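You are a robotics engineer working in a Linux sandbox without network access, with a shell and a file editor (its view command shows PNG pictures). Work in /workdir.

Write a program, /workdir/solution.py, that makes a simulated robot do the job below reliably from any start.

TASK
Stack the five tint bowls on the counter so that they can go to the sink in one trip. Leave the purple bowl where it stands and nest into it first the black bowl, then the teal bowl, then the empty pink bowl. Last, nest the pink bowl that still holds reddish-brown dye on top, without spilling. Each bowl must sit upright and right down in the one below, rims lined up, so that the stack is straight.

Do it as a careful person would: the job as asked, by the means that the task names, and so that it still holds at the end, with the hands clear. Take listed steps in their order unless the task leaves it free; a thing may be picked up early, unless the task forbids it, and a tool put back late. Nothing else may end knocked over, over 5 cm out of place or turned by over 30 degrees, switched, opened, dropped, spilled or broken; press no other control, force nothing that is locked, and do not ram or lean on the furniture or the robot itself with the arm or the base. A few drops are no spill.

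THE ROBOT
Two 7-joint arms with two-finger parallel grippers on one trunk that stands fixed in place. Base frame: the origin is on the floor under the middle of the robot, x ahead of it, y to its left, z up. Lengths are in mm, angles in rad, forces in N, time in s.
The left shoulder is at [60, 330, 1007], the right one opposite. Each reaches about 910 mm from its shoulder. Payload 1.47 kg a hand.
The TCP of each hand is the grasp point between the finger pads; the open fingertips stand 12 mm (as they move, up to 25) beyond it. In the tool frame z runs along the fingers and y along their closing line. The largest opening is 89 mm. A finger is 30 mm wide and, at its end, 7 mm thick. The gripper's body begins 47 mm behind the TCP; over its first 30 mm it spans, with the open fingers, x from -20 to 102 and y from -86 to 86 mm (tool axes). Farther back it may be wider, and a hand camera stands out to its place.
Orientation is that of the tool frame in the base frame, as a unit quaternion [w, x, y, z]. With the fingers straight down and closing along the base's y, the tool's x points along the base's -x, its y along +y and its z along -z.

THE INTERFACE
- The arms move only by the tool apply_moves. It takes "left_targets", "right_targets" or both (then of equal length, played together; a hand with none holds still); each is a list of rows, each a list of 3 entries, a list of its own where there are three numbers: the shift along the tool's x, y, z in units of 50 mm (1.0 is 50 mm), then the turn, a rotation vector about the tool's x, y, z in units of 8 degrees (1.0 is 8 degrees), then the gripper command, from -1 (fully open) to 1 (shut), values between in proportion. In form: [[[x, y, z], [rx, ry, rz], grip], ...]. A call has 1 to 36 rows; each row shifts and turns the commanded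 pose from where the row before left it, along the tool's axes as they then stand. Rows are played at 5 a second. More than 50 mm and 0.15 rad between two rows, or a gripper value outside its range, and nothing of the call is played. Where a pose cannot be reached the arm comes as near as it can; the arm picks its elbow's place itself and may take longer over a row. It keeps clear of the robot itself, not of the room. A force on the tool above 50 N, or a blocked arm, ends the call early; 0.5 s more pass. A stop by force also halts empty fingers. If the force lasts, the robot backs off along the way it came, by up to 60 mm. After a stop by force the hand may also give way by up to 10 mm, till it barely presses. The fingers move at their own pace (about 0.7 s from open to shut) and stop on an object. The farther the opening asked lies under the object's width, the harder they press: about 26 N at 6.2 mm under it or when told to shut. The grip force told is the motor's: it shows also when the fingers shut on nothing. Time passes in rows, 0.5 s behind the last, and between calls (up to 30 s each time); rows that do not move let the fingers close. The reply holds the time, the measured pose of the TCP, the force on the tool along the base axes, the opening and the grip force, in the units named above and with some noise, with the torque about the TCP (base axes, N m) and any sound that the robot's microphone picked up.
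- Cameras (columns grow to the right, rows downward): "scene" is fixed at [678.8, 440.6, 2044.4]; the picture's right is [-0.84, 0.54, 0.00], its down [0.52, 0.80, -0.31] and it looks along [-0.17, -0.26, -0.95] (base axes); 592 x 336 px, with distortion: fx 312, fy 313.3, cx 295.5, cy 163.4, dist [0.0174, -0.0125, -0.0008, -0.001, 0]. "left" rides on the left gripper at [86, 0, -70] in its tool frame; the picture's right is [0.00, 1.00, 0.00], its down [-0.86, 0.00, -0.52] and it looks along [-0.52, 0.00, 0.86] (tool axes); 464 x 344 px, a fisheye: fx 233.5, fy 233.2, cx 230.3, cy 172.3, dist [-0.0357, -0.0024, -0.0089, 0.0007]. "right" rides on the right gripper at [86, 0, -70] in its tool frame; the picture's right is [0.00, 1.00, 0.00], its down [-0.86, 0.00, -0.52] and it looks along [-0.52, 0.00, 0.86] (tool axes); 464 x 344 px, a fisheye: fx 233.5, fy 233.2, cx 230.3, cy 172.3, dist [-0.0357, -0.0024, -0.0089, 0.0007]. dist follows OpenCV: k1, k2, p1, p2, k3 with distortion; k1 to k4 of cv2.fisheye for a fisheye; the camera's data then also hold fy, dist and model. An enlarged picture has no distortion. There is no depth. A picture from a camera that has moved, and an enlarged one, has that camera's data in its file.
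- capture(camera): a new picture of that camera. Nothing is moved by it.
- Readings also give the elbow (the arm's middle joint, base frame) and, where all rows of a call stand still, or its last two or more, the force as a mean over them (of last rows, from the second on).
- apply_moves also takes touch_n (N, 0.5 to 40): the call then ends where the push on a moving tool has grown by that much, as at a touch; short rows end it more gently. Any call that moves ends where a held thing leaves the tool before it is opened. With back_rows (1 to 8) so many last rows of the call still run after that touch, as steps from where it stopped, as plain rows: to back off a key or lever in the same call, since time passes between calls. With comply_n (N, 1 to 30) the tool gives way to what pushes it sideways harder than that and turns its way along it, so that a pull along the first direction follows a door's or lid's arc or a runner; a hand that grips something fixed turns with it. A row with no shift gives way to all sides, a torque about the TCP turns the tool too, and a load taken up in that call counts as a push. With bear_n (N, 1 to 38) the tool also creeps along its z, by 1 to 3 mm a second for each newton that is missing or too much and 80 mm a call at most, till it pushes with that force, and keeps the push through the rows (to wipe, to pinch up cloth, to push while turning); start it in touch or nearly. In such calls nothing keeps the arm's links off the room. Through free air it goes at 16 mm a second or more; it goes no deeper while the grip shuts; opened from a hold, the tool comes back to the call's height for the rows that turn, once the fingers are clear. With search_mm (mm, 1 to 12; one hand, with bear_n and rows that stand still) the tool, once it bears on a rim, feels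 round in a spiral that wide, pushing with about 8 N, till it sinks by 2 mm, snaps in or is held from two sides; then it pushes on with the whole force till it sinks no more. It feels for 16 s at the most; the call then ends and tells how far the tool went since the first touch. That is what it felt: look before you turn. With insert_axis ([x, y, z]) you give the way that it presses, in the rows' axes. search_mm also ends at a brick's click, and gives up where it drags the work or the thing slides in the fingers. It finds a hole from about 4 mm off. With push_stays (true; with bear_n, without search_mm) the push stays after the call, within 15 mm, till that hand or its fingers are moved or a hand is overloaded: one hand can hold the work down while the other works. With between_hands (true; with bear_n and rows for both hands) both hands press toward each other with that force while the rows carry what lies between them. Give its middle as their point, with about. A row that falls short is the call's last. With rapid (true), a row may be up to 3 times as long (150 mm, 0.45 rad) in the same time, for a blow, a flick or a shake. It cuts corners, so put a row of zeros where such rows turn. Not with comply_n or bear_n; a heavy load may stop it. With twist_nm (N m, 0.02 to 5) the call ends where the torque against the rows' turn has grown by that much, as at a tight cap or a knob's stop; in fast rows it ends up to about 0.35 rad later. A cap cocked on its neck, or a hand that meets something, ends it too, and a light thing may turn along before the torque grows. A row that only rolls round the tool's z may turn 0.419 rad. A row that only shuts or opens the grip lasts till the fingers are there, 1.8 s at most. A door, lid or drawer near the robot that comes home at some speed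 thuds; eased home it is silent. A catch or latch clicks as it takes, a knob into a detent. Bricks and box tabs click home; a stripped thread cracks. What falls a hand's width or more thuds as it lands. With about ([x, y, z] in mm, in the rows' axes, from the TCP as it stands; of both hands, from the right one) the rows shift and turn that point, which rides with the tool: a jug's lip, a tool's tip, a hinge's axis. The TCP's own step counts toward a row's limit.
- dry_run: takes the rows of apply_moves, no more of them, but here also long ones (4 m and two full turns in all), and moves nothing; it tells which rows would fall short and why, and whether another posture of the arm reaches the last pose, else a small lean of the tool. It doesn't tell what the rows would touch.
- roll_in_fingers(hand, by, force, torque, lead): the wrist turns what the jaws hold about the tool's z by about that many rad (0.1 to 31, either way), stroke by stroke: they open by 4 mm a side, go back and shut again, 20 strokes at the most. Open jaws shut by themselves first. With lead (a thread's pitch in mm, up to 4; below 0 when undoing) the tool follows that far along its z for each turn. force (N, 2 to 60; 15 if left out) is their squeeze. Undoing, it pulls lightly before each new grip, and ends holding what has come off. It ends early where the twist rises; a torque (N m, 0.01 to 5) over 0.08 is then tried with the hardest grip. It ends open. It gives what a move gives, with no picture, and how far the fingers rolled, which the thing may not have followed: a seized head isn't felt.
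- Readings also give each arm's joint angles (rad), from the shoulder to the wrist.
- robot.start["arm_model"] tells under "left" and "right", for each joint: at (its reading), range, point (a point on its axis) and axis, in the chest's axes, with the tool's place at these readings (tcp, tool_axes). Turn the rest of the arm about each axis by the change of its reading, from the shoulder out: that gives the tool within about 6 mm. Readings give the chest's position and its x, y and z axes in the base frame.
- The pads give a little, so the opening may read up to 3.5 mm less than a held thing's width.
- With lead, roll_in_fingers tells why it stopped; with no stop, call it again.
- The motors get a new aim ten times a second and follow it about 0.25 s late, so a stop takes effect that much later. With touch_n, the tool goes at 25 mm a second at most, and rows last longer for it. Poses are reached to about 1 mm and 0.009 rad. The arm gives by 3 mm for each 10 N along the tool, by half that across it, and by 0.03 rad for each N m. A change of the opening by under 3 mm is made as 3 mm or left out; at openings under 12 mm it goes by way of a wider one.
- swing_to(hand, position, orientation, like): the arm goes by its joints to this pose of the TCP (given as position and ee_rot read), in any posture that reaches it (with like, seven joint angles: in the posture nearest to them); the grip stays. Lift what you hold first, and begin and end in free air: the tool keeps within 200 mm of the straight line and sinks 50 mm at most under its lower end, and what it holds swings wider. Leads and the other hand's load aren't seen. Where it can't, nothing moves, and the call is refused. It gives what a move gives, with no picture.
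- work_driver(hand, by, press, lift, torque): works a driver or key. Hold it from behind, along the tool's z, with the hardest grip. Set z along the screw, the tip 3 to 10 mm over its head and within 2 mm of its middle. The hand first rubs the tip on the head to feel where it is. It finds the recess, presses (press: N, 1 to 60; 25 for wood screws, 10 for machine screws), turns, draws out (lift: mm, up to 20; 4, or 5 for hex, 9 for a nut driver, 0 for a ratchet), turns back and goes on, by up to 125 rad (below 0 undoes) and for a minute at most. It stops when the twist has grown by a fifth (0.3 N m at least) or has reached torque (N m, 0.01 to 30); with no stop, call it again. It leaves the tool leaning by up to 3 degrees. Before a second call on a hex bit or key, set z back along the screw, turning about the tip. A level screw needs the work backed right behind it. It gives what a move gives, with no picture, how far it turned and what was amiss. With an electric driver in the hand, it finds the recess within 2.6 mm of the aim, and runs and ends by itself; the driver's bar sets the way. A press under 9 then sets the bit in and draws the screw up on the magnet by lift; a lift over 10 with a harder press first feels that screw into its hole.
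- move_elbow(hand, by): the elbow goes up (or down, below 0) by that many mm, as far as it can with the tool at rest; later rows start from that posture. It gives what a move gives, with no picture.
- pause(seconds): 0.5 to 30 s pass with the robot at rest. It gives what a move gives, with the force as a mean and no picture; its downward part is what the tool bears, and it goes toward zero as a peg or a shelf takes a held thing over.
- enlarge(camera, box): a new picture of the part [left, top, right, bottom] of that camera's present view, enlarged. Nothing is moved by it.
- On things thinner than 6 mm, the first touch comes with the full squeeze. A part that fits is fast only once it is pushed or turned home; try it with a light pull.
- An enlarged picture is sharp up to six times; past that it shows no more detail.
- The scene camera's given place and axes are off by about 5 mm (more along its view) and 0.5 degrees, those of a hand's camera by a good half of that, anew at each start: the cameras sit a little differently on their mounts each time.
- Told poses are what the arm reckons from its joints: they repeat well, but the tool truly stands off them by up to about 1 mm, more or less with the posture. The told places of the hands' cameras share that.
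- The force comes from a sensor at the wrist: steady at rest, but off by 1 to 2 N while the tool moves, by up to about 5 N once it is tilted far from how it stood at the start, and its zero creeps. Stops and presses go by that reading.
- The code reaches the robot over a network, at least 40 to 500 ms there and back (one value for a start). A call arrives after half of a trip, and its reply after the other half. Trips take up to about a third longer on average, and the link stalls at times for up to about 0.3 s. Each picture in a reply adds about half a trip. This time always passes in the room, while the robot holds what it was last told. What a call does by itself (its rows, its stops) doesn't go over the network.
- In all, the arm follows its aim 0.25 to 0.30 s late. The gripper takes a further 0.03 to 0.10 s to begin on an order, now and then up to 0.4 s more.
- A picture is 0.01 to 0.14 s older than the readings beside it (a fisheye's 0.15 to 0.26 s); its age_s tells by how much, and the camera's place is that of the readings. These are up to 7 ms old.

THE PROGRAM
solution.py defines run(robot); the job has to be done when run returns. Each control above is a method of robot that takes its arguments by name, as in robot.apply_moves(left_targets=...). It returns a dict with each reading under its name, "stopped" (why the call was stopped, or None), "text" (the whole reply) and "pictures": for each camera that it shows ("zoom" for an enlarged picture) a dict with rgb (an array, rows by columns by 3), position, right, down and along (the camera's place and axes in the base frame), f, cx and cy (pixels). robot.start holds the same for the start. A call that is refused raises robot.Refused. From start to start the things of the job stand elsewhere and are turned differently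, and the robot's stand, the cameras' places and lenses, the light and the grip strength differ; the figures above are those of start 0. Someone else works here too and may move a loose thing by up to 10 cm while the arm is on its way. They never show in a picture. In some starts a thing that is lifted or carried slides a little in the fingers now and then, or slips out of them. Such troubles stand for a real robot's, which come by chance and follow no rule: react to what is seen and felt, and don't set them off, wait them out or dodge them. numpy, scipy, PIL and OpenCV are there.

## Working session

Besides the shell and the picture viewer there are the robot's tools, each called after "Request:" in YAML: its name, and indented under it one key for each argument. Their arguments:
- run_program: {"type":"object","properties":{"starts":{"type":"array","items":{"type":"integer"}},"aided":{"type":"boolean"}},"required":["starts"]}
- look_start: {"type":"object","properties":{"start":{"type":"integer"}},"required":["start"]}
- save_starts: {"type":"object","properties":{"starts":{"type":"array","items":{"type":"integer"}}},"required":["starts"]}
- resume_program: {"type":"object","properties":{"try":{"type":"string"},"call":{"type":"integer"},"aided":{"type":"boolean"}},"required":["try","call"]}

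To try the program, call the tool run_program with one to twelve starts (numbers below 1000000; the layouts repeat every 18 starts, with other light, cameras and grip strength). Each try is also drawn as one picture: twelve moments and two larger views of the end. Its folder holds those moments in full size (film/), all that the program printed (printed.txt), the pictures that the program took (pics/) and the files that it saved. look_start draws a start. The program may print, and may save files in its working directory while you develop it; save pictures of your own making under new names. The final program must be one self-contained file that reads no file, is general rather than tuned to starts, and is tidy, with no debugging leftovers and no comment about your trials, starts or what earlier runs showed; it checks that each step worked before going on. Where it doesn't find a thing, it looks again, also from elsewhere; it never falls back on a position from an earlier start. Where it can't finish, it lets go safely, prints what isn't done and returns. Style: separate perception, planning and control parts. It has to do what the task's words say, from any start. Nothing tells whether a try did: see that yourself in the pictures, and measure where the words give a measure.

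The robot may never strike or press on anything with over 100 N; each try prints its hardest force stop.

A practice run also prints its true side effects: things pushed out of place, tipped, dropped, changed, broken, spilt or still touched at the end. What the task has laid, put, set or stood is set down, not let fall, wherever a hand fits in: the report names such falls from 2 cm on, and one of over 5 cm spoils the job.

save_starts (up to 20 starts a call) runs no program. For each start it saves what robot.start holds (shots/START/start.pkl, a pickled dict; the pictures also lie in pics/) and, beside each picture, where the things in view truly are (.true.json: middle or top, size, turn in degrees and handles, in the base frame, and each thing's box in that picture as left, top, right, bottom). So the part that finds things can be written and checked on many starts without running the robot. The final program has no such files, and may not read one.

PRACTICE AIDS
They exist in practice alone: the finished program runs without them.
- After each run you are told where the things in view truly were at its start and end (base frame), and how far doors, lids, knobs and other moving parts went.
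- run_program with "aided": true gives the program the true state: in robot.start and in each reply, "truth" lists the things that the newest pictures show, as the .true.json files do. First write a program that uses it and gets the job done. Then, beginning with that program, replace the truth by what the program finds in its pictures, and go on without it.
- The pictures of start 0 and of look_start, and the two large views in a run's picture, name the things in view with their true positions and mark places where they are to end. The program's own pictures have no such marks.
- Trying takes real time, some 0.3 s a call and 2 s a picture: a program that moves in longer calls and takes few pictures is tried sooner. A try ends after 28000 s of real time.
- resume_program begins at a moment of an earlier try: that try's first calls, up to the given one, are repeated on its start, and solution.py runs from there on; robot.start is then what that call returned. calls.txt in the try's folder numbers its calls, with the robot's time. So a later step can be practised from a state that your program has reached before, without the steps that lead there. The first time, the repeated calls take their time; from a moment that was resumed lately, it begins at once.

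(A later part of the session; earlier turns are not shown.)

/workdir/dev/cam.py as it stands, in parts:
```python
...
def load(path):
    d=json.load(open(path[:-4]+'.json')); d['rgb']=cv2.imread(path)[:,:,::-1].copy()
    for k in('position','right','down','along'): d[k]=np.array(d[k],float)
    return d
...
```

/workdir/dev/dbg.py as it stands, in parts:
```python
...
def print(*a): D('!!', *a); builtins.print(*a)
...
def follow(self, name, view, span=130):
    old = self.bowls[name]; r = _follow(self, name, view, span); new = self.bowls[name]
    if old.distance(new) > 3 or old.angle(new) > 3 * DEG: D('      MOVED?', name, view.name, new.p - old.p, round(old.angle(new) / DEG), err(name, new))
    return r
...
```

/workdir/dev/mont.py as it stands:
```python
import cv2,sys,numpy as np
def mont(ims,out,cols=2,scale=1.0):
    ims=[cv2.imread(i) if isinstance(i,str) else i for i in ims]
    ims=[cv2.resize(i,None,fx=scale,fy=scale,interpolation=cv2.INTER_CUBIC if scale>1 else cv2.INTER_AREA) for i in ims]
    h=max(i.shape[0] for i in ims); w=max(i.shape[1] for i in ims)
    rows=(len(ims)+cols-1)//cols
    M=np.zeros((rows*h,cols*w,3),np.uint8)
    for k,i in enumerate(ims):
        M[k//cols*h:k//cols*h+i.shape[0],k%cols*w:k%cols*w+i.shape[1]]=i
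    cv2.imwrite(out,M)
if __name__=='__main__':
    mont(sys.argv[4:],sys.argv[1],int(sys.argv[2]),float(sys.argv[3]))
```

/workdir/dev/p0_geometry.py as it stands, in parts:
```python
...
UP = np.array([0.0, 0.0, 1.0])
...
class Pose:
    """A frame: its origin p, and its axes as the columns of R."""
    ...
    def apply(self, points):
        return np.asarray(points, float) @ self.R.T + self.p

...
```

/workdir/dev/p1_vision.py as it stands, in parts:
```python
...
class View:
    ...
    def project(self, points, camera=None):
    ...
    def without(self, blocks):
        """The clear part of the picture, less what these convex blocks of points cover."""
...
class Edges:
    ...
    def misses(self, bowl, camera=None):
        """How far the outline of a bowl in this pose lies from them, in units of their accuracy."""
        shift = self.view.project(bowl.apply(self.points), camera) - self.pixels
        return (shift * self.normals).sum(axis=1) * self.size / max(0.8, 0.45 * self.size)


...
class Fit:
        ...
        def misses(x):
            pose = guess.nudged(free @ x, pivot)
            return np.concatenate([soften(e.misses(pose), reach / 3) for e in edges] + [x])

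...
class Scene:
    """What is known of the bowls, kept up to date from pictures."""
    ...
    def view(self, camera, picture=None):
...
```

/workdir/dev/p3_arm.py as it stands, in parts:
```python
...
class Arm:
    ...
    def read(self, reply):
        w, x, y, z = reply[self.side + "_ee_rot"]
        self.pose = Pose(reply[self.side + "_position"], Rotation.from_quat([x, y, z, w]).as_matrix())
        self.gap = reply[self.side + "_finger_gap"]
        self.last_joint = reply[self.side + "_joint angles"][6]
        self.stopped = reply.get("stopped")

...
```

```bash
cd /workdir; grep -v "^      pic" runs/008_start0/dbg.txt; echo; head -120 runs/008_start12/dbg.txt
```

```text
calibrate True 904.1 {'dye'}
    scene [2.7 5.9 2.5] [ 1.3 -0.6  3.7]
    left [ 1.3 -1.2 -4.2] [-3.8 -1.2  4. ]
    right [-2.1 -1.9  7. ] [-2.9  4.4 -0.5]
tell_dye True {'pink': [-1, -7, 0, 1, -1], 'dye': [27, 26]}
    purple err [-1.6  1.7 -0.9] -1.1 tilt 0.0/?
    black err [-0.1 -0.1 -0.9] -0.6 tilt 0.0/0
    teal err [-0.4 -1.2 -0.9] 1.0 tilt 0.0/0
    pink err [ 2.1 -0.7 -0.9] -82.0 tilt 0.0/0
    dye err [-1.5  0.  -0.9] 0.5 tilt 0.0/0
      MOVED? pink scene [-0.4  0.1  0. ] 83 pink err [ 1.7 -0.6 -0.9] 0.5 tilt 0.0/0
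== black left Turn 150 20
      MOVED? purple left [ -1.8 -13.    0. ] 0 purple err [ -3.5 -11.3  -0.9] -1.1 tilt 0.0/?
      MOVED? teal left [ -6.8 -11.    0. ] 7 teal err [ -7.1 -12.2  -0.9] 7.6 tilt 0.0/0
   approach black err [-0.5 -0.7 -0.9] 1.1 tilt 0.0/0
   gap 2.9
   turned black err [ 0.7 -2.  -0.9] -1.4 tilt 0.0/0
      MOVED? purple scene [3.4 9.4 0. ] 1 purple err [-0.1 -1.9 -0.9] -0.0 tilt 0.0/?
== black left Pick 0 45
   approach black err [ 0.2 -0.7 -0.9] -0.6 tilt 0.0/0
   gap 24.1
   hold SLID black err [-1.8  0.3 -3.1] -0.6 tilt 3.8/5 lean 48.7 z 14.8
   hold  black err [ 0.9 -0.1 -1.6] -0.3 tilt 0.1/1 lean 48.7 z 28.3
      MOVED? teal left [ 6.7 11.7  0. ] 6 teal err [-0.4 -0.5 -0.9] 1.2 tilt 0.0/0
   hold  black err [ 0.1 -0.6 -1.9] 0.2 tilt 0.2/1 lean 48.7 z 89.0
   over purple err [-0.1 -1.9 -0.9] -0.0 tilt 0.0/? rel 144
      MOVED? teal left [-1.2 -8.8  0. ] 6 teal err [-1.6 -9.3 -0.9] 7.2 tilt 0.0/0
   hold  black err [-0.1 -0.3 -2.1] -0.3 tilt 0.3/1 lean 48.7 z 22.8
      stop: stopped in row 9 (left hand): the force on the tool changed  [610.2 180.1 977.1] [ 0.1 -0.1  1.3] 24.1
   hold  black err [ 0.9 -1.1 -1.7] 0.0 tilt 0.4/1 lean 48.7 z 13.2
   in stack True black err [ 0.  -0.1 -0.8] -0.6 tilt 1.3/1 [ 0.1  0.9 14.1] [ 1.3  0.1 57.3]
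   STACK [('purple', [0.0, 0.0, 0.0], 0), ('black', [-0.0, 0.1, 14.0], 1)]
== teal right Turn 150 20
      MOVED? teal right [1. 7. 0.] 7 teal err [-0.6 -2.3 -0.9] 0.3 tilt 0.0/0
   approach teal err [-0.6 -2.3 -0.9] 0.5 tilt 0.0/0
   gap 2.9
      stop: stopped in row 4 (right hand): the force on the tool changed [ 539.6 -168.9  966.9] [0.1 0.  0.4] 2.9
   turned teal err [-1.  -0.7 -0.9] -0.7 tilt 0.0/0
== teal right Pick 0 45
   approach teal err [-0.6 -0.5 -0.9] 0.3 tilt 0.0/0
   gap 24.1
   hold SLID teal err [-1.1 -0.6 -1.8] -0.1 tilt 2.3/3 lean 47.1 z 3.6
   hold  teal err [-0.3  0.1 -1.9] 0.5 tilt 0.1/1 lean 47.1 z 14.5
   hold  teal err [ 0.3 -0.3 -2.8] -0.0 tilt 0.2/1 lean 47.1 z 88.6
   over black err [ 0.  -0.1 -1.4] -0.0 tilt 0.0/1 rel 72
   hold  teal err [-0.1 -0.9 -1.9] -0.0 tilt 0.3/0 lean 47.1 z 23.5
      stop: stopped in row 10 (right hand): the force on the tool change [609.1  64.6 991.5] [0.3 0.1 0.3] 24.1
   hold  teal err [ 0.5 -0.3 -2.5] -0.0 tilt 0.4/0 lean 47.1 z 12.9
   in stack True teal err [-0.3 -0.5 -1.7] 0.6 tilt 0.5/0 [-0.3  0.4 13.7] [-0.4 -0.2 57.3]
   STACK [('purple', [0.0, 0.0, 0.0], 0), ('black', [-0.0, 0.1, 14.0], 0), ('teal', [-0.0, -0.1, 28.0], 0)]
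== pink left Turn 120 20
   approach pink err [-0.3 -0.6 -0.9] -0.5 tilt 0.0/0
   gap 4.8
      stop: stopped in row 4 (left hand): the force on the tool changed  [590.1 459.4 963.3] [0.  0.5 0.4] 4.8
   turned pink err [ 0.7 -1.2 -0.9] -0.4 tilt 0.0/0
== pink left Pick 0 45
   approach pink err [ 0.6 -0.1 -0.9] 0.4 tilt 0.0/0
   gap 24.1
   hold  pink err [ 1.1 -0.9 -1.1] -0.6 tilt 0.0/0 lean 45.0 z -6.2
   hold SLID pink err [-0.3 -1.2 -1.9] -0.4 tilt 2.1/3 lean 47.2 z -1.0
   hold  pink err [ 0.4 -0.2 -1.7] -0.0 tilt 0.1/1 lean 47.2 z 88.2
   over teal err [-0.3 -0.5 -1.9] -0.0 tilt 0.0/0 rel -36
   hold  pink err [ 0.3 -0.2 -1.9] -0.0 tilt 0.1/1 lean 47.2 z 24.0
      stop: stopped in row 10 (left hand): the force on the tool changed [ 589.8  123.2 1005.8] [-0.2  0.2  0.9] 24.1
   hold  pink err [ 0.9 -1.4 -1.7] -0.2 tilt 0.6/0 lean 47.2 z 14.2
   in stack True pink err [ 1.1 -0.9 -2.1] 0.1 tilt 0.0/0 [ 0.9 -0.3 13.8] [-0.  -0.  57.3]
   STACK [('purple', [0.0, 0.0, 0.0], 0), ('black', [-0.0, 0.1, 13.0], 1), ('teal', [-0.0, -0.1, 27.0], 1), ('pink', [-0.5, 0.0, 42.0], 0)]
== dye right Pick 0 45
   approach dye err [ 0.5 -0.8 -0.9] -0.2 tilt 0.0/0
   gap 24.1
   hold  dye err [ 0.1 -1.1 -1.5] -0.3 tilt 0.1/0 lean 44.9 z -20.1
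   hold  dye err [ 0.5 -0.8 -2. ] -0.2 tilt 0.2/0 lean 44.9 z -9.6
   hold  dye err [ 0.7  0.2 -2.3] -0.1 tilt 0.2/0 lean 44.9 z 88.1
   over pink err [ 1.1 -0.9 -2.4] -0.0 tilt 0.0/0 rel 36
   hold  dye err [ 0.8 -0.5 -2.1] 0.5 tilt 0.1/0 lean 44.9 z 23.3
      stop: stopped in row 10 (right hand): the force on the tool change [ 608.7   64.8 1020.1] [ 0.   0.3 -0.1] 24.1
   hold  dye err [ 0.7  0.1 -2.5] -0.1 tilt 0.5/1 lean 44.9 z 13.9
   in stack True dye err [-0.4 -0.3 -2.5] -0.0 tilt 0.7/1 [-1.   0.5 13.9] [-0.6 -0.4 57.3]
   STACK [('purple', [0.0, 0.0, 0.0], 0), ('black', [-0.0, 0.1, 13.0], 1), ('teal', [-0.0, -0.1, 27.0], 1), ('pink', [-0.5, 0.0, 42.0], 0), ('dye', [-0.0, -0.1, 56.0], 1)]
!! The five bowls are stacked.
end 334.3

      pic 1 left t=30.9
      pic 2 left t=35.9
      pic 3 left t=40.8
      pic 4 left t=45.1
      pic 5 right t=51.1
      pic 6 right t=56.0
      pic 7 right t=60.9
      pic 8 right t=65.8
calibrate True 904.5 {'dye'}
    scene [2.  2.1 5.1] [ 1.2 -2.8  8.2]
    left [ 1.6 -1.3  5.6] [-0.8 -3.   0.7]
    right [ 0.6 -1.2  3.5] [-2.4  5.9 -2.9]
tell_dye True {'pink': [0, 3], 'dye': [28, 26, 25]}
    purple err [-0.3 -1.3 -0.5] 0.8 tilt 0.0/?
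    black err [ 0.  -1.2 -0.5] 0.1 tilt 0.0/0
    teal err [-0.1  0.7 -0.5] 0.4 tilt 0.0/0
    pink err [ 1.3 -2.1 -0.5] -125.0 tilt 0.0/0
    dye err [ 2.1  1.4 -0.5] 0.0 tilt 0.0/0
      pic 9 scene t=65.8
      MOVED? pink scene [-0.5 -0.3  0. ] 126 pink err [ 0.8 -2.5 -0.5] 1.3 tilt 0.0/0
== black left Turn 140 20
      pic 10 left t=78.6
      MOVED? purple left [  3.5 -10.8   0. ] 3 purple err [  3.2 -12.1  -0.5] 3.8 tilt 0.0/?
   approach black err [ 0.  -1.2 -0.5] -3.8 tilt 0.0/0
   gap 5.6
      stop: stopped in row 4 (left hand): the force on the tool changed  [694.7 204.5 964.1] [0.4 0.1 1.1] 5.6
      pic 11 left t=102.8
   turned black err [-0.3 -0.4 -0.5] -4.8 tilt 0.0/0
      pic 12 scene t=102.8
== black left Pick 0 45
      pic 13 left t=108.2
   approach black err [-0.8  0.6 -0.5] -0.0 tilt 0.0/0
   gap 24.0
      pic 14 left t=115.5
      pic 15 left t=117.2
      MOVED? purple left [-3.6  9.7  0. ] 0 purple err [-0.4 -2.4 -0.5] 3.8 tilt 0.0/?
   hold  black err [-0.7 -0.5  0.4] -0.6 tilt 0.2/0 lean 45.1 z 21.9
      pic 16 left t=121.5
   hold  black err [-1.  -0.6  1. ] -0.2 tilt 0.3/0 lean 45.1 z 88.5
      pic 17 right t=121.5
      MOVED? purple right [4.  5.5 0. ] 6 purple err [ 3.6  3.1 -0.5] -2.6 tilt 0.0/?
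      pic 18 left t=124.9
   hold  black err [-0.7 -2.3  0.7] -0.6 tilt 0.3/0 lean 45.1 z 89.2
      pic 19 right t=124.9
   over purple err [ 3.6  3.1 -0.5] -2.6 tilt 0.0/? rel 177
      pic 20 left t=130.3
   hold  black err [-0.2 -1.7  0.9] -0.5 tilt 0.3/0 lean 45.1 z 23.3
      stop: stopped in row 10 (left hand): the force on the tool changed [643.5  99.8 978.7] [-0.2 -0.3  2.1] 24.0
      pic 21 left t=134.2
   hold  black err [-0.7 -1.   0.1] 0.5 tilt 0.6/1 lean 45.1 z 14.6
      pic 22 left t=137.9
   in stack True black err [-0.4 -0.8 -0.3] -0.1 tilt 1.5/1 [ 0.5  0.1 14.1] [-1.1 -1.  57.3]
   STACK [('purple', [0.0, 0.0, 0.0], 0), ('black', [0.5, -1.0, 14.0], 1)]
      pic 23 scene t=137.9
== teal right Turn -90 20
      pic 24 right t=150.5
   approach teal err [-1.4  0.9 -0.5] 1.0 tilt 0.0/0
   gap 3.2
      pic 25 right t=169.0
   turned teal err [ 0.2 -0.3 -0.5] 1.0 tilt 0.0/0
      pic 26 scene t=169.0
== teal right Pick 0 45
      pic 27 right t=174.6
   approach teal err [-0.4  0.2 -0.5] 0.1 tilt 0.0/0
   gap 24.0
      pic 28 right t=181.8
      pic 29 right t=183.6
   hold  teal err [ 0.3  1.  -0.4] 1.3 tilt 0.0/0 lean 45.0 z 7.6
      pic 30 right t=187.7
   hold  teal err [ 0.3  0.5 -0.3] 0.5 tilt 0.3/0 lean 45.0 z 89.7
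      pic 31 left t=187.7
      pic 32 scene t=187.7
!! Trying again: the stack isn't where it stood.
      stop: stopped in row 6 (right hand): the force on the tool changed [ 627.6 -110.1  965.4] [-0.1  0.3  0.5] 24.0
      pic 33 scene t=197.7
== teal right Pick 0 45
      pic 34 right t=200.4
   approach teal err [-0.3  1.2 -0.5] 0.8 tilt 0.0/0
   gap 24.0
      pic 35 right t=207.3
      pic 36 right t=209.0
   hold  teal err [0.2 1.2 0.3] 0.9 tilt 0.1/0 lean 44.9 z 8.3
      pic 37 right t=213.1
   hold  teal err [0.3 1.5 0. ] 0.6 tilt 0.2/0 lean 44.9 z 89.0
      pic 38 left t=213.1
      pic 39 scene t=213.1
!! Trying again: the stack isn't where it stood.
      stop: stopped in row 6 (right hand): the force on the tool changed [ 624.8 -110.4  964.7] [0.4 0.1 1. ] 24.0
      pic 40 scene t=223.2
== teal right Pick 0 45
      pic 41 right t=225.9
   approach teal err [ 0.2  0.8 -0.5] 0.5 tilt 0.0/0
   gap 24.0
      pic 42 right t=231.7
      pic 43 right t=233.5
   hold  teal err [-0.3  1.   0.2] 0.5 tilt 0.0/0 lean 45.0 z 8.2
      pic 44 right t=237.5
   hold SLID teal err [ 0.7 -0.6  0.7] 0.2 tilt 1.2/0 lean 44.8 z 87.7
      pic 45 left t=237.5
      pic 46 scene t=237.5
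!! Trying again: the stack isn't where it stood.
      stop: stopped in row 6 (right hand): the force on the tool changed [ 626.  -110.7  965.2] [-0.1 -0.1  0.3] 24.0
      pic 47 scene t=247.6
      MOVED? teal scene [1.3 2.9 0. ] 2 teal err [ 1.8  2.  -0.5] 1.5 tilt 0.0/0
== teal right Pick 0 45
      pic 48 right t=250.3
   approach teal err [-0.4  0.6 -0.5] 0.3 tilt 0.0/0
   gap 24.0
      pic 49 right t=256.2
      pic 50 right t=257.9
   hold  teal err [0.4 1.  0.5] 0.6 tilt 0.0/0 lean 44.9 z 8.5
      pic 51 right t=262.1
   hold  teal err [ 0.3  0.7 -0.5] 0.4 tilt 0.2/0 lean 44.9 z 89.5
      pic 52 left t=262.1
      pic 53 scene t=262.1
!! Trying again: the stack isn't where it stood.
      stop: stopped in row 6 (right hand): the force on the tool changed [ 625.7 -110.3  964.8] [0.5 0.2 0.7] 24.0
      pic 54 scene t=272.0
== teal right Pick 0 45
      pic 55 right t=274.6
```

```bash
cd /workdir && cat > dev/replay.py <<'E'
import pickle,sys,time,glob
sys.path.insert(0,'dev')
exec(''.join(open(f'dev/{n}.py').read() for n in('p0_geometry','p1_vision','p2_planning','p3_arm','p4_job')))
from mont import mont
np.set_printoptions(precision=1,suppress=True,linewidth=200)
class A: pass
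def restore(l):
    arms={}
    for k,(p,R,g) in l['hands'].items():
        a=A(); a.side=k; a.pose=Pose(p,R); a.gap=g; arms[k]=a
    s=Scene(None,arms); s.bowls={n:Pose(*v) for n,v in l['bowls'].items()}; s.stack=list(l['stack']); s.counter=l['counter']; s.mounts={k:Pose(*v) for k,v in l['mounts'].items()}
    return s,s.view(l['cam'],l['pic'])
def draw(v,fits,hidden=(),scale=2):
    im=np.array(v.picture['rgb'])[:,:,::-1].copy(); m=v.without(hidden)==0; im[m]=(im[m]*.75).astype(np.uint8)+np.array([60,0,0],np.uint8)
    im=cv2.resize(im,None,fx=scale,fy=scale,interpolation=cv2.INTER_CUBIC)
    for f in fits:
        for e in f.edges:
            for p,m in zip(e.pixels,e.misses(f.pose)): cv2.circle(im,tuple(int(x) for x in (p+.5)*scale),2,(0,255,0) if abs(m)<2 else (0,0,255),-1)
    return im
FITS=[]; _fit=fit_bowl
def fit_bowl(view,shapes,guess,spread,hidden=(),**k):
    f=_fit(view,shapes,guess,spread,hidden,**k); FITS.append((f,hidden)); return f
if __name__=='__main__':
    ims=[]
    for arg in sys.argv[1:]:
        run_,i,n=arg.split(':'); l=pickle.load(open(f'runs/{run_}/log.pkl','rb'))[int(i)]; s,v=restore(l); FITS.clear(); old=s.bowls[n]
        r=s.follow(n,v); print(arg,r,s.bowls[n].p-old.p,[(f.count,round(f.share,2),f.pose.p-old.p) for f,_ in FITS])
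        im=draw(v,[FITS[0][0]],FITS[0][1],4); c=(v.project(old.apply(40*UP))*4).astype(int); c=np.clip(c,(330,300),np.array(im.shape[1::-1])-(330,300))
        ims.append(im[c[1]-300:c[1]+300,c[0]-330:c[0]+330])
    mont(ims,'pics/a.png',3)
E
python3 dev/replay.py 008_start12:10:purple 008_start12:17:purple 008_start12:31:purple 008_start12:32:purple 008_start0:10:teal 008_start0:10:purple
```

```text
008_start12:10:purple True [  3.5 -10.8   0. ] [(29, 0.64, array([  3.5, -10.8,  -1.9]))]
008_start12:17:purple True [0. 0. 0.] [(37, 0.95, array([ 4. ,  5.5, -2.9]))]
008_start12:31:purple False [0. 0. 0.] [(14, 0.42, array([ 9.5, -5.2, -0. ])), (20, 0.41, array([ 9.9, -6.8, -0.5])), (6, 0.1, array([-42.3,  54.2,   0.5]))]
008_start12:32:purple False [0. 0. 0.] [(0, 0.0, array([0., 0., 0.]))]
008_start0:10:teal True [ -7.  -11.4   0. ] [(44, 0.88, array([ -7. , -11.4,  -0.8]))]
008_start0:10:purple True [ -1.8 -13.    0. ] [(42, 0.75, array([ -1.8, -13. ,  -1.5]))]
```

View /workdir/pics/a.png

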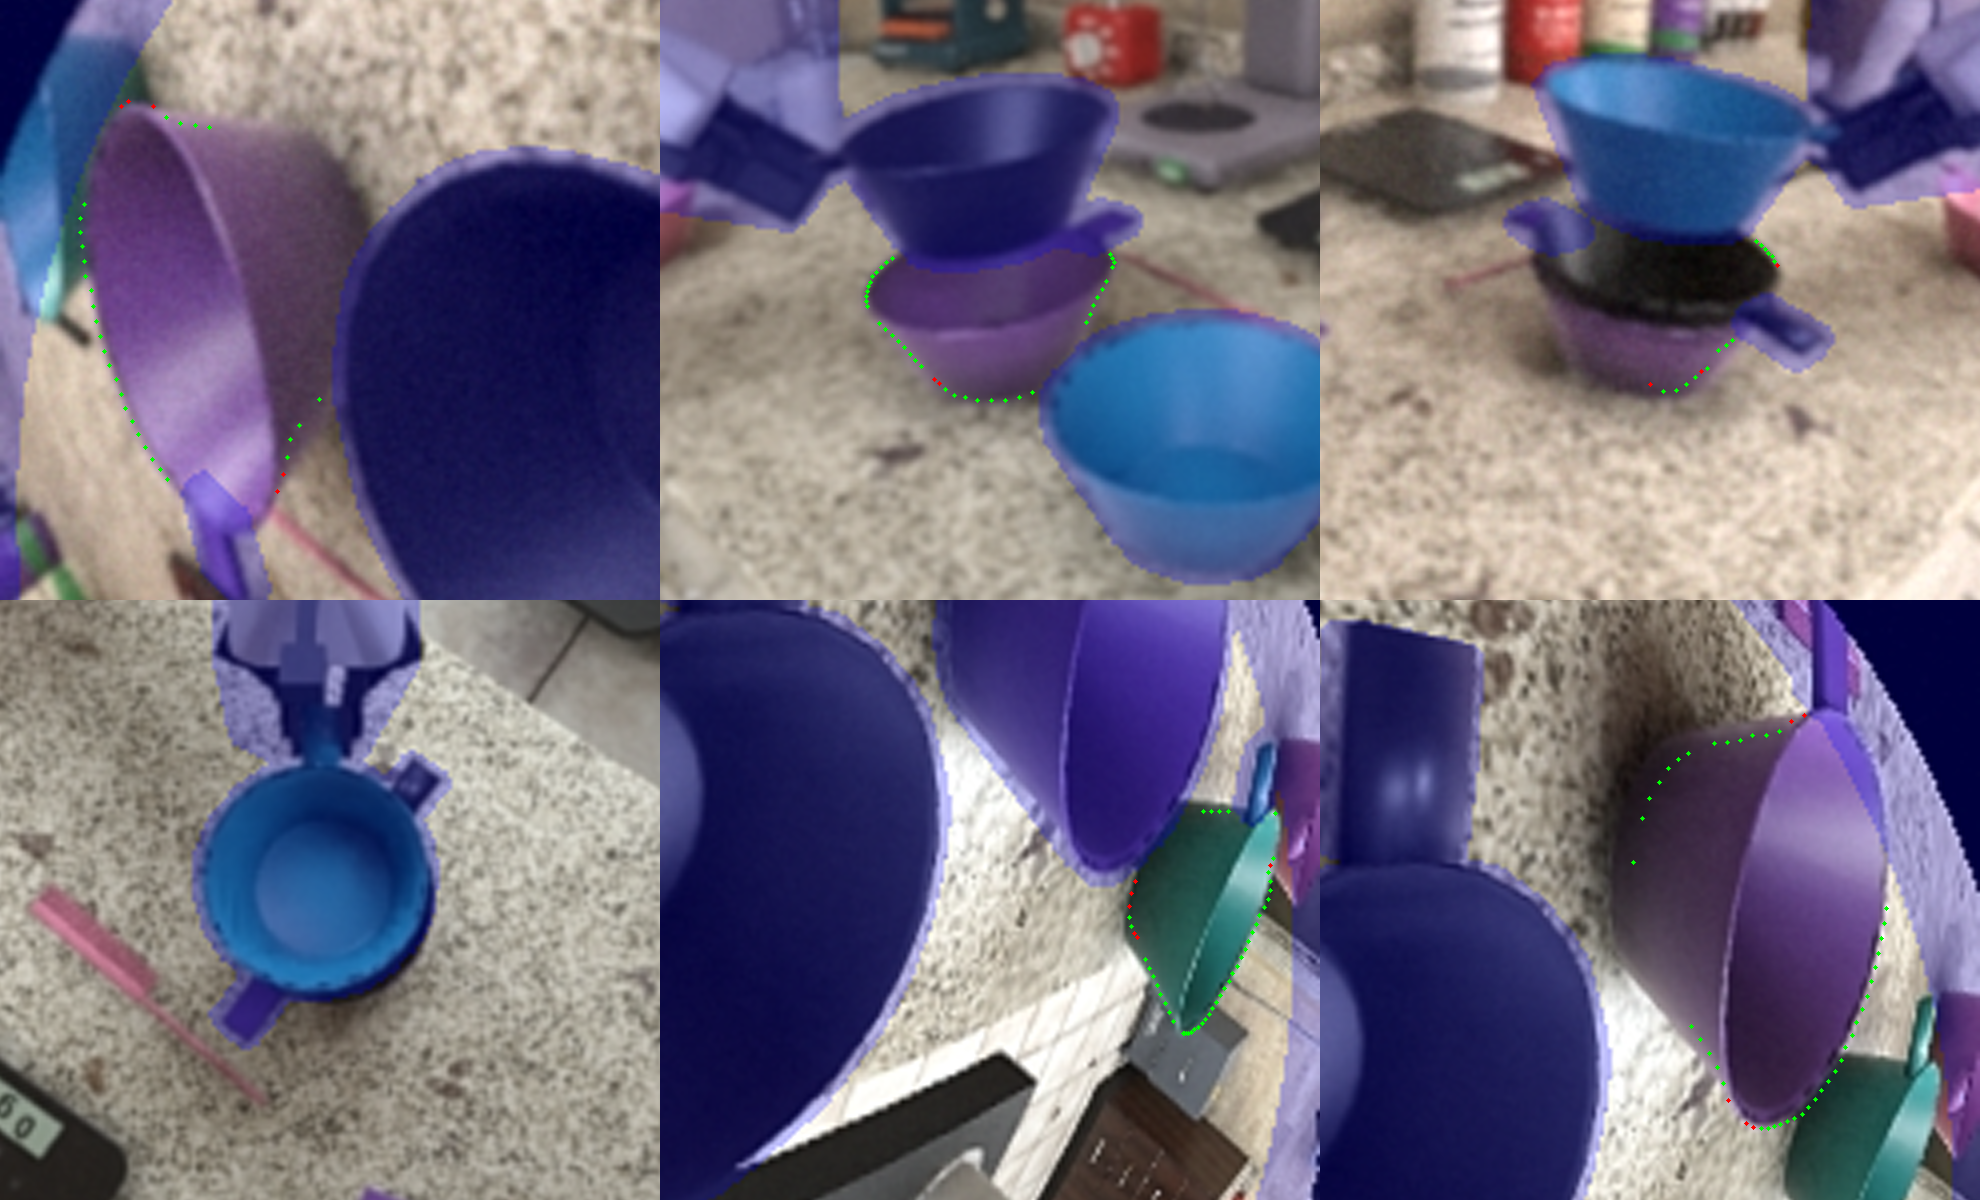

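```bash
cd /workdir && sed -n '120,400p' runs/008_start12/dbg.txt | cut -c1-150 | head -60; python3 - <<'E'
import pickle,numpy as np
for r in ('008_start12','008_start13'):
  L=pickle.load(open(f'runs/{r}/log.pkl','rb')); last=None
  for i,l in enumerate(L[1:],1):
    p=l['true']['purple'][0]
    if last is None or np.linalg.norm(p-last)>2: print(r,i,l['cam'],p,l['bowls']['purple'][0].round(1)); last=p
E
grep -v "^      pic" runs/008_start13/dbg.txt | cut -c1-150 | grep -n "MOVED\|SLID\|over\|STACK\|in stack\|!!"
```

```text
      pic 55 right t=274.6
   approach teal err [-0.2  0.5 -0.5] 0.1 tilt 0.0/0
   gap 24.0
      pic 56 right t=281.7
      pic 57 right t=283.4
   hold  teal err [0.3 0.5 0.2] -0.2 tilt 0.5/0 lean 44.6 z 9.2
      pic 58 right t=287.6
   hold  teal err [ 0.1  1.6 -0.5] 0.5 tilt 0.4/0 lean 44.6 z 88.5
      pic 59 left t=287.6
      pic 60 scene t=287.6
!! Trying again: the stack isn't where it stood.
      stop: stopped in row 6 (right hand): the force on the tool changed [ 627.3 -110.8  971.6] [ 0.3 -0.6 -0.1] 24.0
      pic 61 scene t=297.1
== teal right Pick 0 45
      pic 62 right t=299.8
   approach teal err [ 0.4  1.  -0.5] 0.2 tilt 0.0/0
   gap 24.0
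      pic 63 right t=306.7
      pic 64 right t=308.4
   hold  teal err [ 0.1  0.6 -0.1] 0.3 tilt 0.0/0 lean 44.8 z 7.9
      pic 65 right t=312.5
!! Trying again: the teal bowl isn't seen in the fingers.
      stop: stopped in row 6 (right hand): the force on the tool changed [ 624.5 -114.2  973.4] [0.3 0.1 1.2] 24.0
      pic 66 scene t=321.7
      MOVED? purple scene [30.9 42.7  0. ] 15 purple err [-0.9 -1.2 -0.5] -0.8 tilt 0.0/?
      MOVED? teal scene [-3.4 -0.1  0. ] 2 teal err [ 2.2  2.9 -0.5] 1.7 tilt 0.0/0
== teal right Pick 0 45
      pic 67 right t=325.8
   approach teal err [ 0.3  1.1 -0.5] 0.3 tilt 0.0/0
   gap 24.0
      pic 68 right t=332.7
      pic 69 right t=334.4
   hold  teal err [ 0.1  0.7 -0.1] -0.0 tilt 0.1/0 lean 45.2 z 7.9
      pic 70 right t=336.8
   hold  teal err [ 0.6  1.3 -0.2] 0.0 tilt 0.1/0 lean 45.2 z 13.8
      pic 71 right t=341.0
   hold  teal err [ 0.6  0.7 -0.3] -0.6 tilt 0.0/0 lean 45.2 z 88.7
      pic 72 left t=341.0
      pic 73 scene t=341.0
!! Trying again: the stack isn't where it stood.
      stop: stopped in row 6 (right hand): the force on the tool changed [ 620.8 -117.2  964.9] [0.4 0.1 0.5] 24.0
      pic 74 scene t=351.9
== teal right Pick 0 45
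      pic 75 right t=354.6
   approach teal err [ 0.1  1.1 -0.5] 0.3 tilt 0.0/0
   gap 24.0
      pic 76 right t=361.7
      pic 77 right t=363.5
   hold  teal err [ 0.1  0.8 -0.3] 0.5 tilt 0.0/0 lean 44.8 z 7.6
      pic 78 right t=365.9
   hold  teal err [-0.2  1.3 -0.9] 0.5 tilt 0.3/0 lean 44.8 z 16.1
      pic 79 right t=369.9
   hold SLID teal err [-0.4  0.2 -1.5] 0.1 tilt 2.9/4 lean 47.4 z 83.5
      pic 80 left t=369.9
      pic 81 scene t=369.9
!! Trying again: the stack isn't where it stood.
      stop: stopped in row 6 (right hand): the force on the tool changed [ 620.  -117.2  970.8] [ 0.2 -0.2 -0.4] 24.0
      pic 82 scene t=381.5
== teal right Pick 0 45
      pic 83 right t=384.1
008_start12 1 left [740.  92. 905.] [742.5 102.9 900. ]
008_start12 20 left [742.  94. 905.] [743.6  95.1 904.5]
008_start12 21 left [744.  96. 905.] [743.6  95.1 904.5]
008_start12 65 right [776. 139. 905.] [744.2  95.1 904.5]
008_start13 1 left [740. 131. 905.] [735.  126.5 900. ]
008_start13 74 right [744. 128. 905.] [748.8 121.9 905. ]
008_start13 76 right [747. 126. 905.] [748.8 121.9 905. ]
008_start13 99 right [750. 126. 905.] [749.1 125.9 905. ]
12:      MOVED? purple left [ -3.1 -12.    0. ] 0 purple err [ -5.1 -10.   -0. ] -1.3 tilt 0.0/?
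13:      MOVED? teal left [ -3.7 -10.8   0. ] 14 teal err [ -4.6 -10.   -0. ] 13.7 tilt 0.0/0
16:      MOVED? black left [-3.3  0.3  0. ] 0 black err [-0.9 -0.1 -0. ] 0.5 tilt 0.0/0
18:      MOVED? purple scene [ 3.6 10.1  0. ] 1 purple err [-1.5  0.1 -0. ] 0.1 tilt 0.0/?
24:      MOVED? teal left [ 5.4 13.7  0. ] 15 teal err [ 0.8  3.8 -0. ] -1.7 tilt 0.0/0
25:   hold SLID black err [-3.3  0.2 -1.5] 0.2 tilt 3.9/4 lean 48.5 z 82.5
26:   over purple err [-1.5  0.1 -0. ] 0.1 tilt 0.0/? rel -180
30:   in stack True black err [-0.5  0.4 -1.1] 0.0 tilt 0.9/0 [ 1.5  0.3 13. ] [-0.9 -0.  57.3]
31:   STACK [('purple', [0.0, 0.0, 0.0], 0), ('black', [0.5, 0.0, 14.0], 0)]
33:      MOVED? teal right [-1.7 -3.5  0. ] 0 teal err [-0.9  0.2 -0. ] -1.7 tilt 0.0/0
43:!! Trying again: the stack isn't where it stood.
49:   hold SLID teal err [-3.3  1.6 -0.8] 0.3 tilt 2.5/3 lean 47.0 z 4.8
50:   hold SLID teal err [-1.4  0.8  0.6] 0.1 tilt 1.2/1 lean 47.4 z 89.1
51:!! Trying again: the stack isn't where it stood.
59:!! Trying again: the stack isn't where it stood.
66:   hold SLID teal err [-3.3  0.3 -0.4] 0.1 tilt 3.1/4 lean 48.1 z 82.1
67:!! Trying again: the stack isn't where it stood.
75:!! Trying again: the stack isn't where it stood.
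81:   hold SLID teal err [-1.1  2.3  0.8] 0.6 tilt 1.1/0 lean 44.1 z 16.3
83:      MOVED? purple left [  9.4 -10.3   0. ] 6 purple err [ 8.8 -9.1 -0. ] -6.7 tilt 0.0/?
85:   over black err [ 8.3 -9.1 -0.5] -6.7 tilt 0.0/0 rel 29
86:   hold SLID teal err [-0.6 -1.3 -1.4] 0.5 tilt 1.6/1 lean 44.6 z 22.2
90:   in stack True teal err [-2.6  2.3  0.4] 0.2 tilt 2.5/2 [-3.4  5.7 14.9] [ 0.5 -2.4 57.2]
91:   STACK [('purple', [0.0, 0.0, 0.0], 0), ('black', [0.5, -0.4, 14.0], 2), ('teal', [1.0, -0.8, 28.0], 2)]
93:      MOVED? purple left [  2.1 -20.9   0. ] 0 purple err [  0.6 -19.4  -0. ] -7.7 tilt 0.0/?
97:      MOVED? purple scene [ 0.9 19.7  0. ] 0 purple err [ 1.5  0.3 -0. ] -7.6 tilt 0.0/?
102:   hold SLID pink err [-2.5  1.  -2.2] 0.1 tilt 3.3/4 lean 48.3 z -2.1
103:   hold SLID pink err [ 0.4  0.7 -1.6] 0.5 tilt 1.4/1 lean 48.3 z 89.5
104:   over teal err [ 0.4  1.  -1. ] -0.6 tilt 0.0/2 rel -73
108:   in stack True pink err [-0.4  0.5 -1.4] 0.5 tilt 0.7/0 [ 0.6 -0.4 13.6] [-0.6  0.3 57.3]
109:   STACK [('purple', [0.0, 0.0, 0.0], 0), ('black', [-0.5, 0.6, 14.0], 2), ('teal', [0.0, 0.2, 28.0], 2), ('pink', [0.5, -0.6, 42.0], 0)]
114:   hold SLID dye err [-5.1  0.1 -1. ] 1.2 tilt 7.2/7 lean 52.3 z -27.5
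115:   hold SLID dye err [-1.9  0.2  0. ] 0.4 tilt 1.7/2 lean 54.2 z 86.6
116:   over pink err [-0.4  0.5 -1.5] 0.4 tilt 0.0/0 rel 72
120:   in stack True dye err [-1.   1.8 -0.3] -0.4 tilt 1.5/0 [ 0.1  0.8 15.3] [-1.4 -0.5 57.3]
121:   STACK [('purple', [0.0, 0.0, 0.0], 0), ('black', [-0.5, -0.4, 14.0], 2), ('teal', [0.0, -0.8, 28.0], 2), ('pink', [0.5, -0.6, 42.0], 1), ('dye', [0
122:!! The five bowls are stacked.
```

```bash
cd /workdir; ls; ls dev; wc -l dev/p*.py dev/dbg.py; cat dev/build.sh; ls runs
```

```text
dev
pics
runs
shots
solution.py
start0
aid.py
aided_job.py
base.py
build.sh
cam.py
dbg.py
mont.py
mounts.pkl
p0_geometry.py
p1_vision.py
p2_planning.py
p3_arm.py
p4_job.py
replay.py
t_bundle.py
t_common.py
t_disc.py
t_fit.py
t_held.py
t_held2.py
t_held3.py
t_held4.py
t_plan.py
t_show.py
x_depth.py
  146 dev/p0_geometry.py
  503 dev/p1_vision.py
  225 dev/p2_planning.py
   96 dev/p3_arm.py
  298 dev/p4_job.py
   67 dev/dbg.py
 1335 total
#!/bin/sh
cd /workdir
cat dev/p0_geometry.py dev/p1_vision.py dev/p2_planning.py dev/p3_arm.py dev/p4_job.py > solution.py
for f in "$@"; do cat dev/$f.py >> solution.py; done
002_start0
003_start0
004_start0
005_start0
005_start1
005_start2
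005_start3
005_start4
005_start5
006_start10
006_start11
006_start12
006_start13
006_start14
006_start15
006_start16
006_start17
006_start6
006_start7
006_start8
006_start9
007_start6
008_start0
008_start12
008_start13
```

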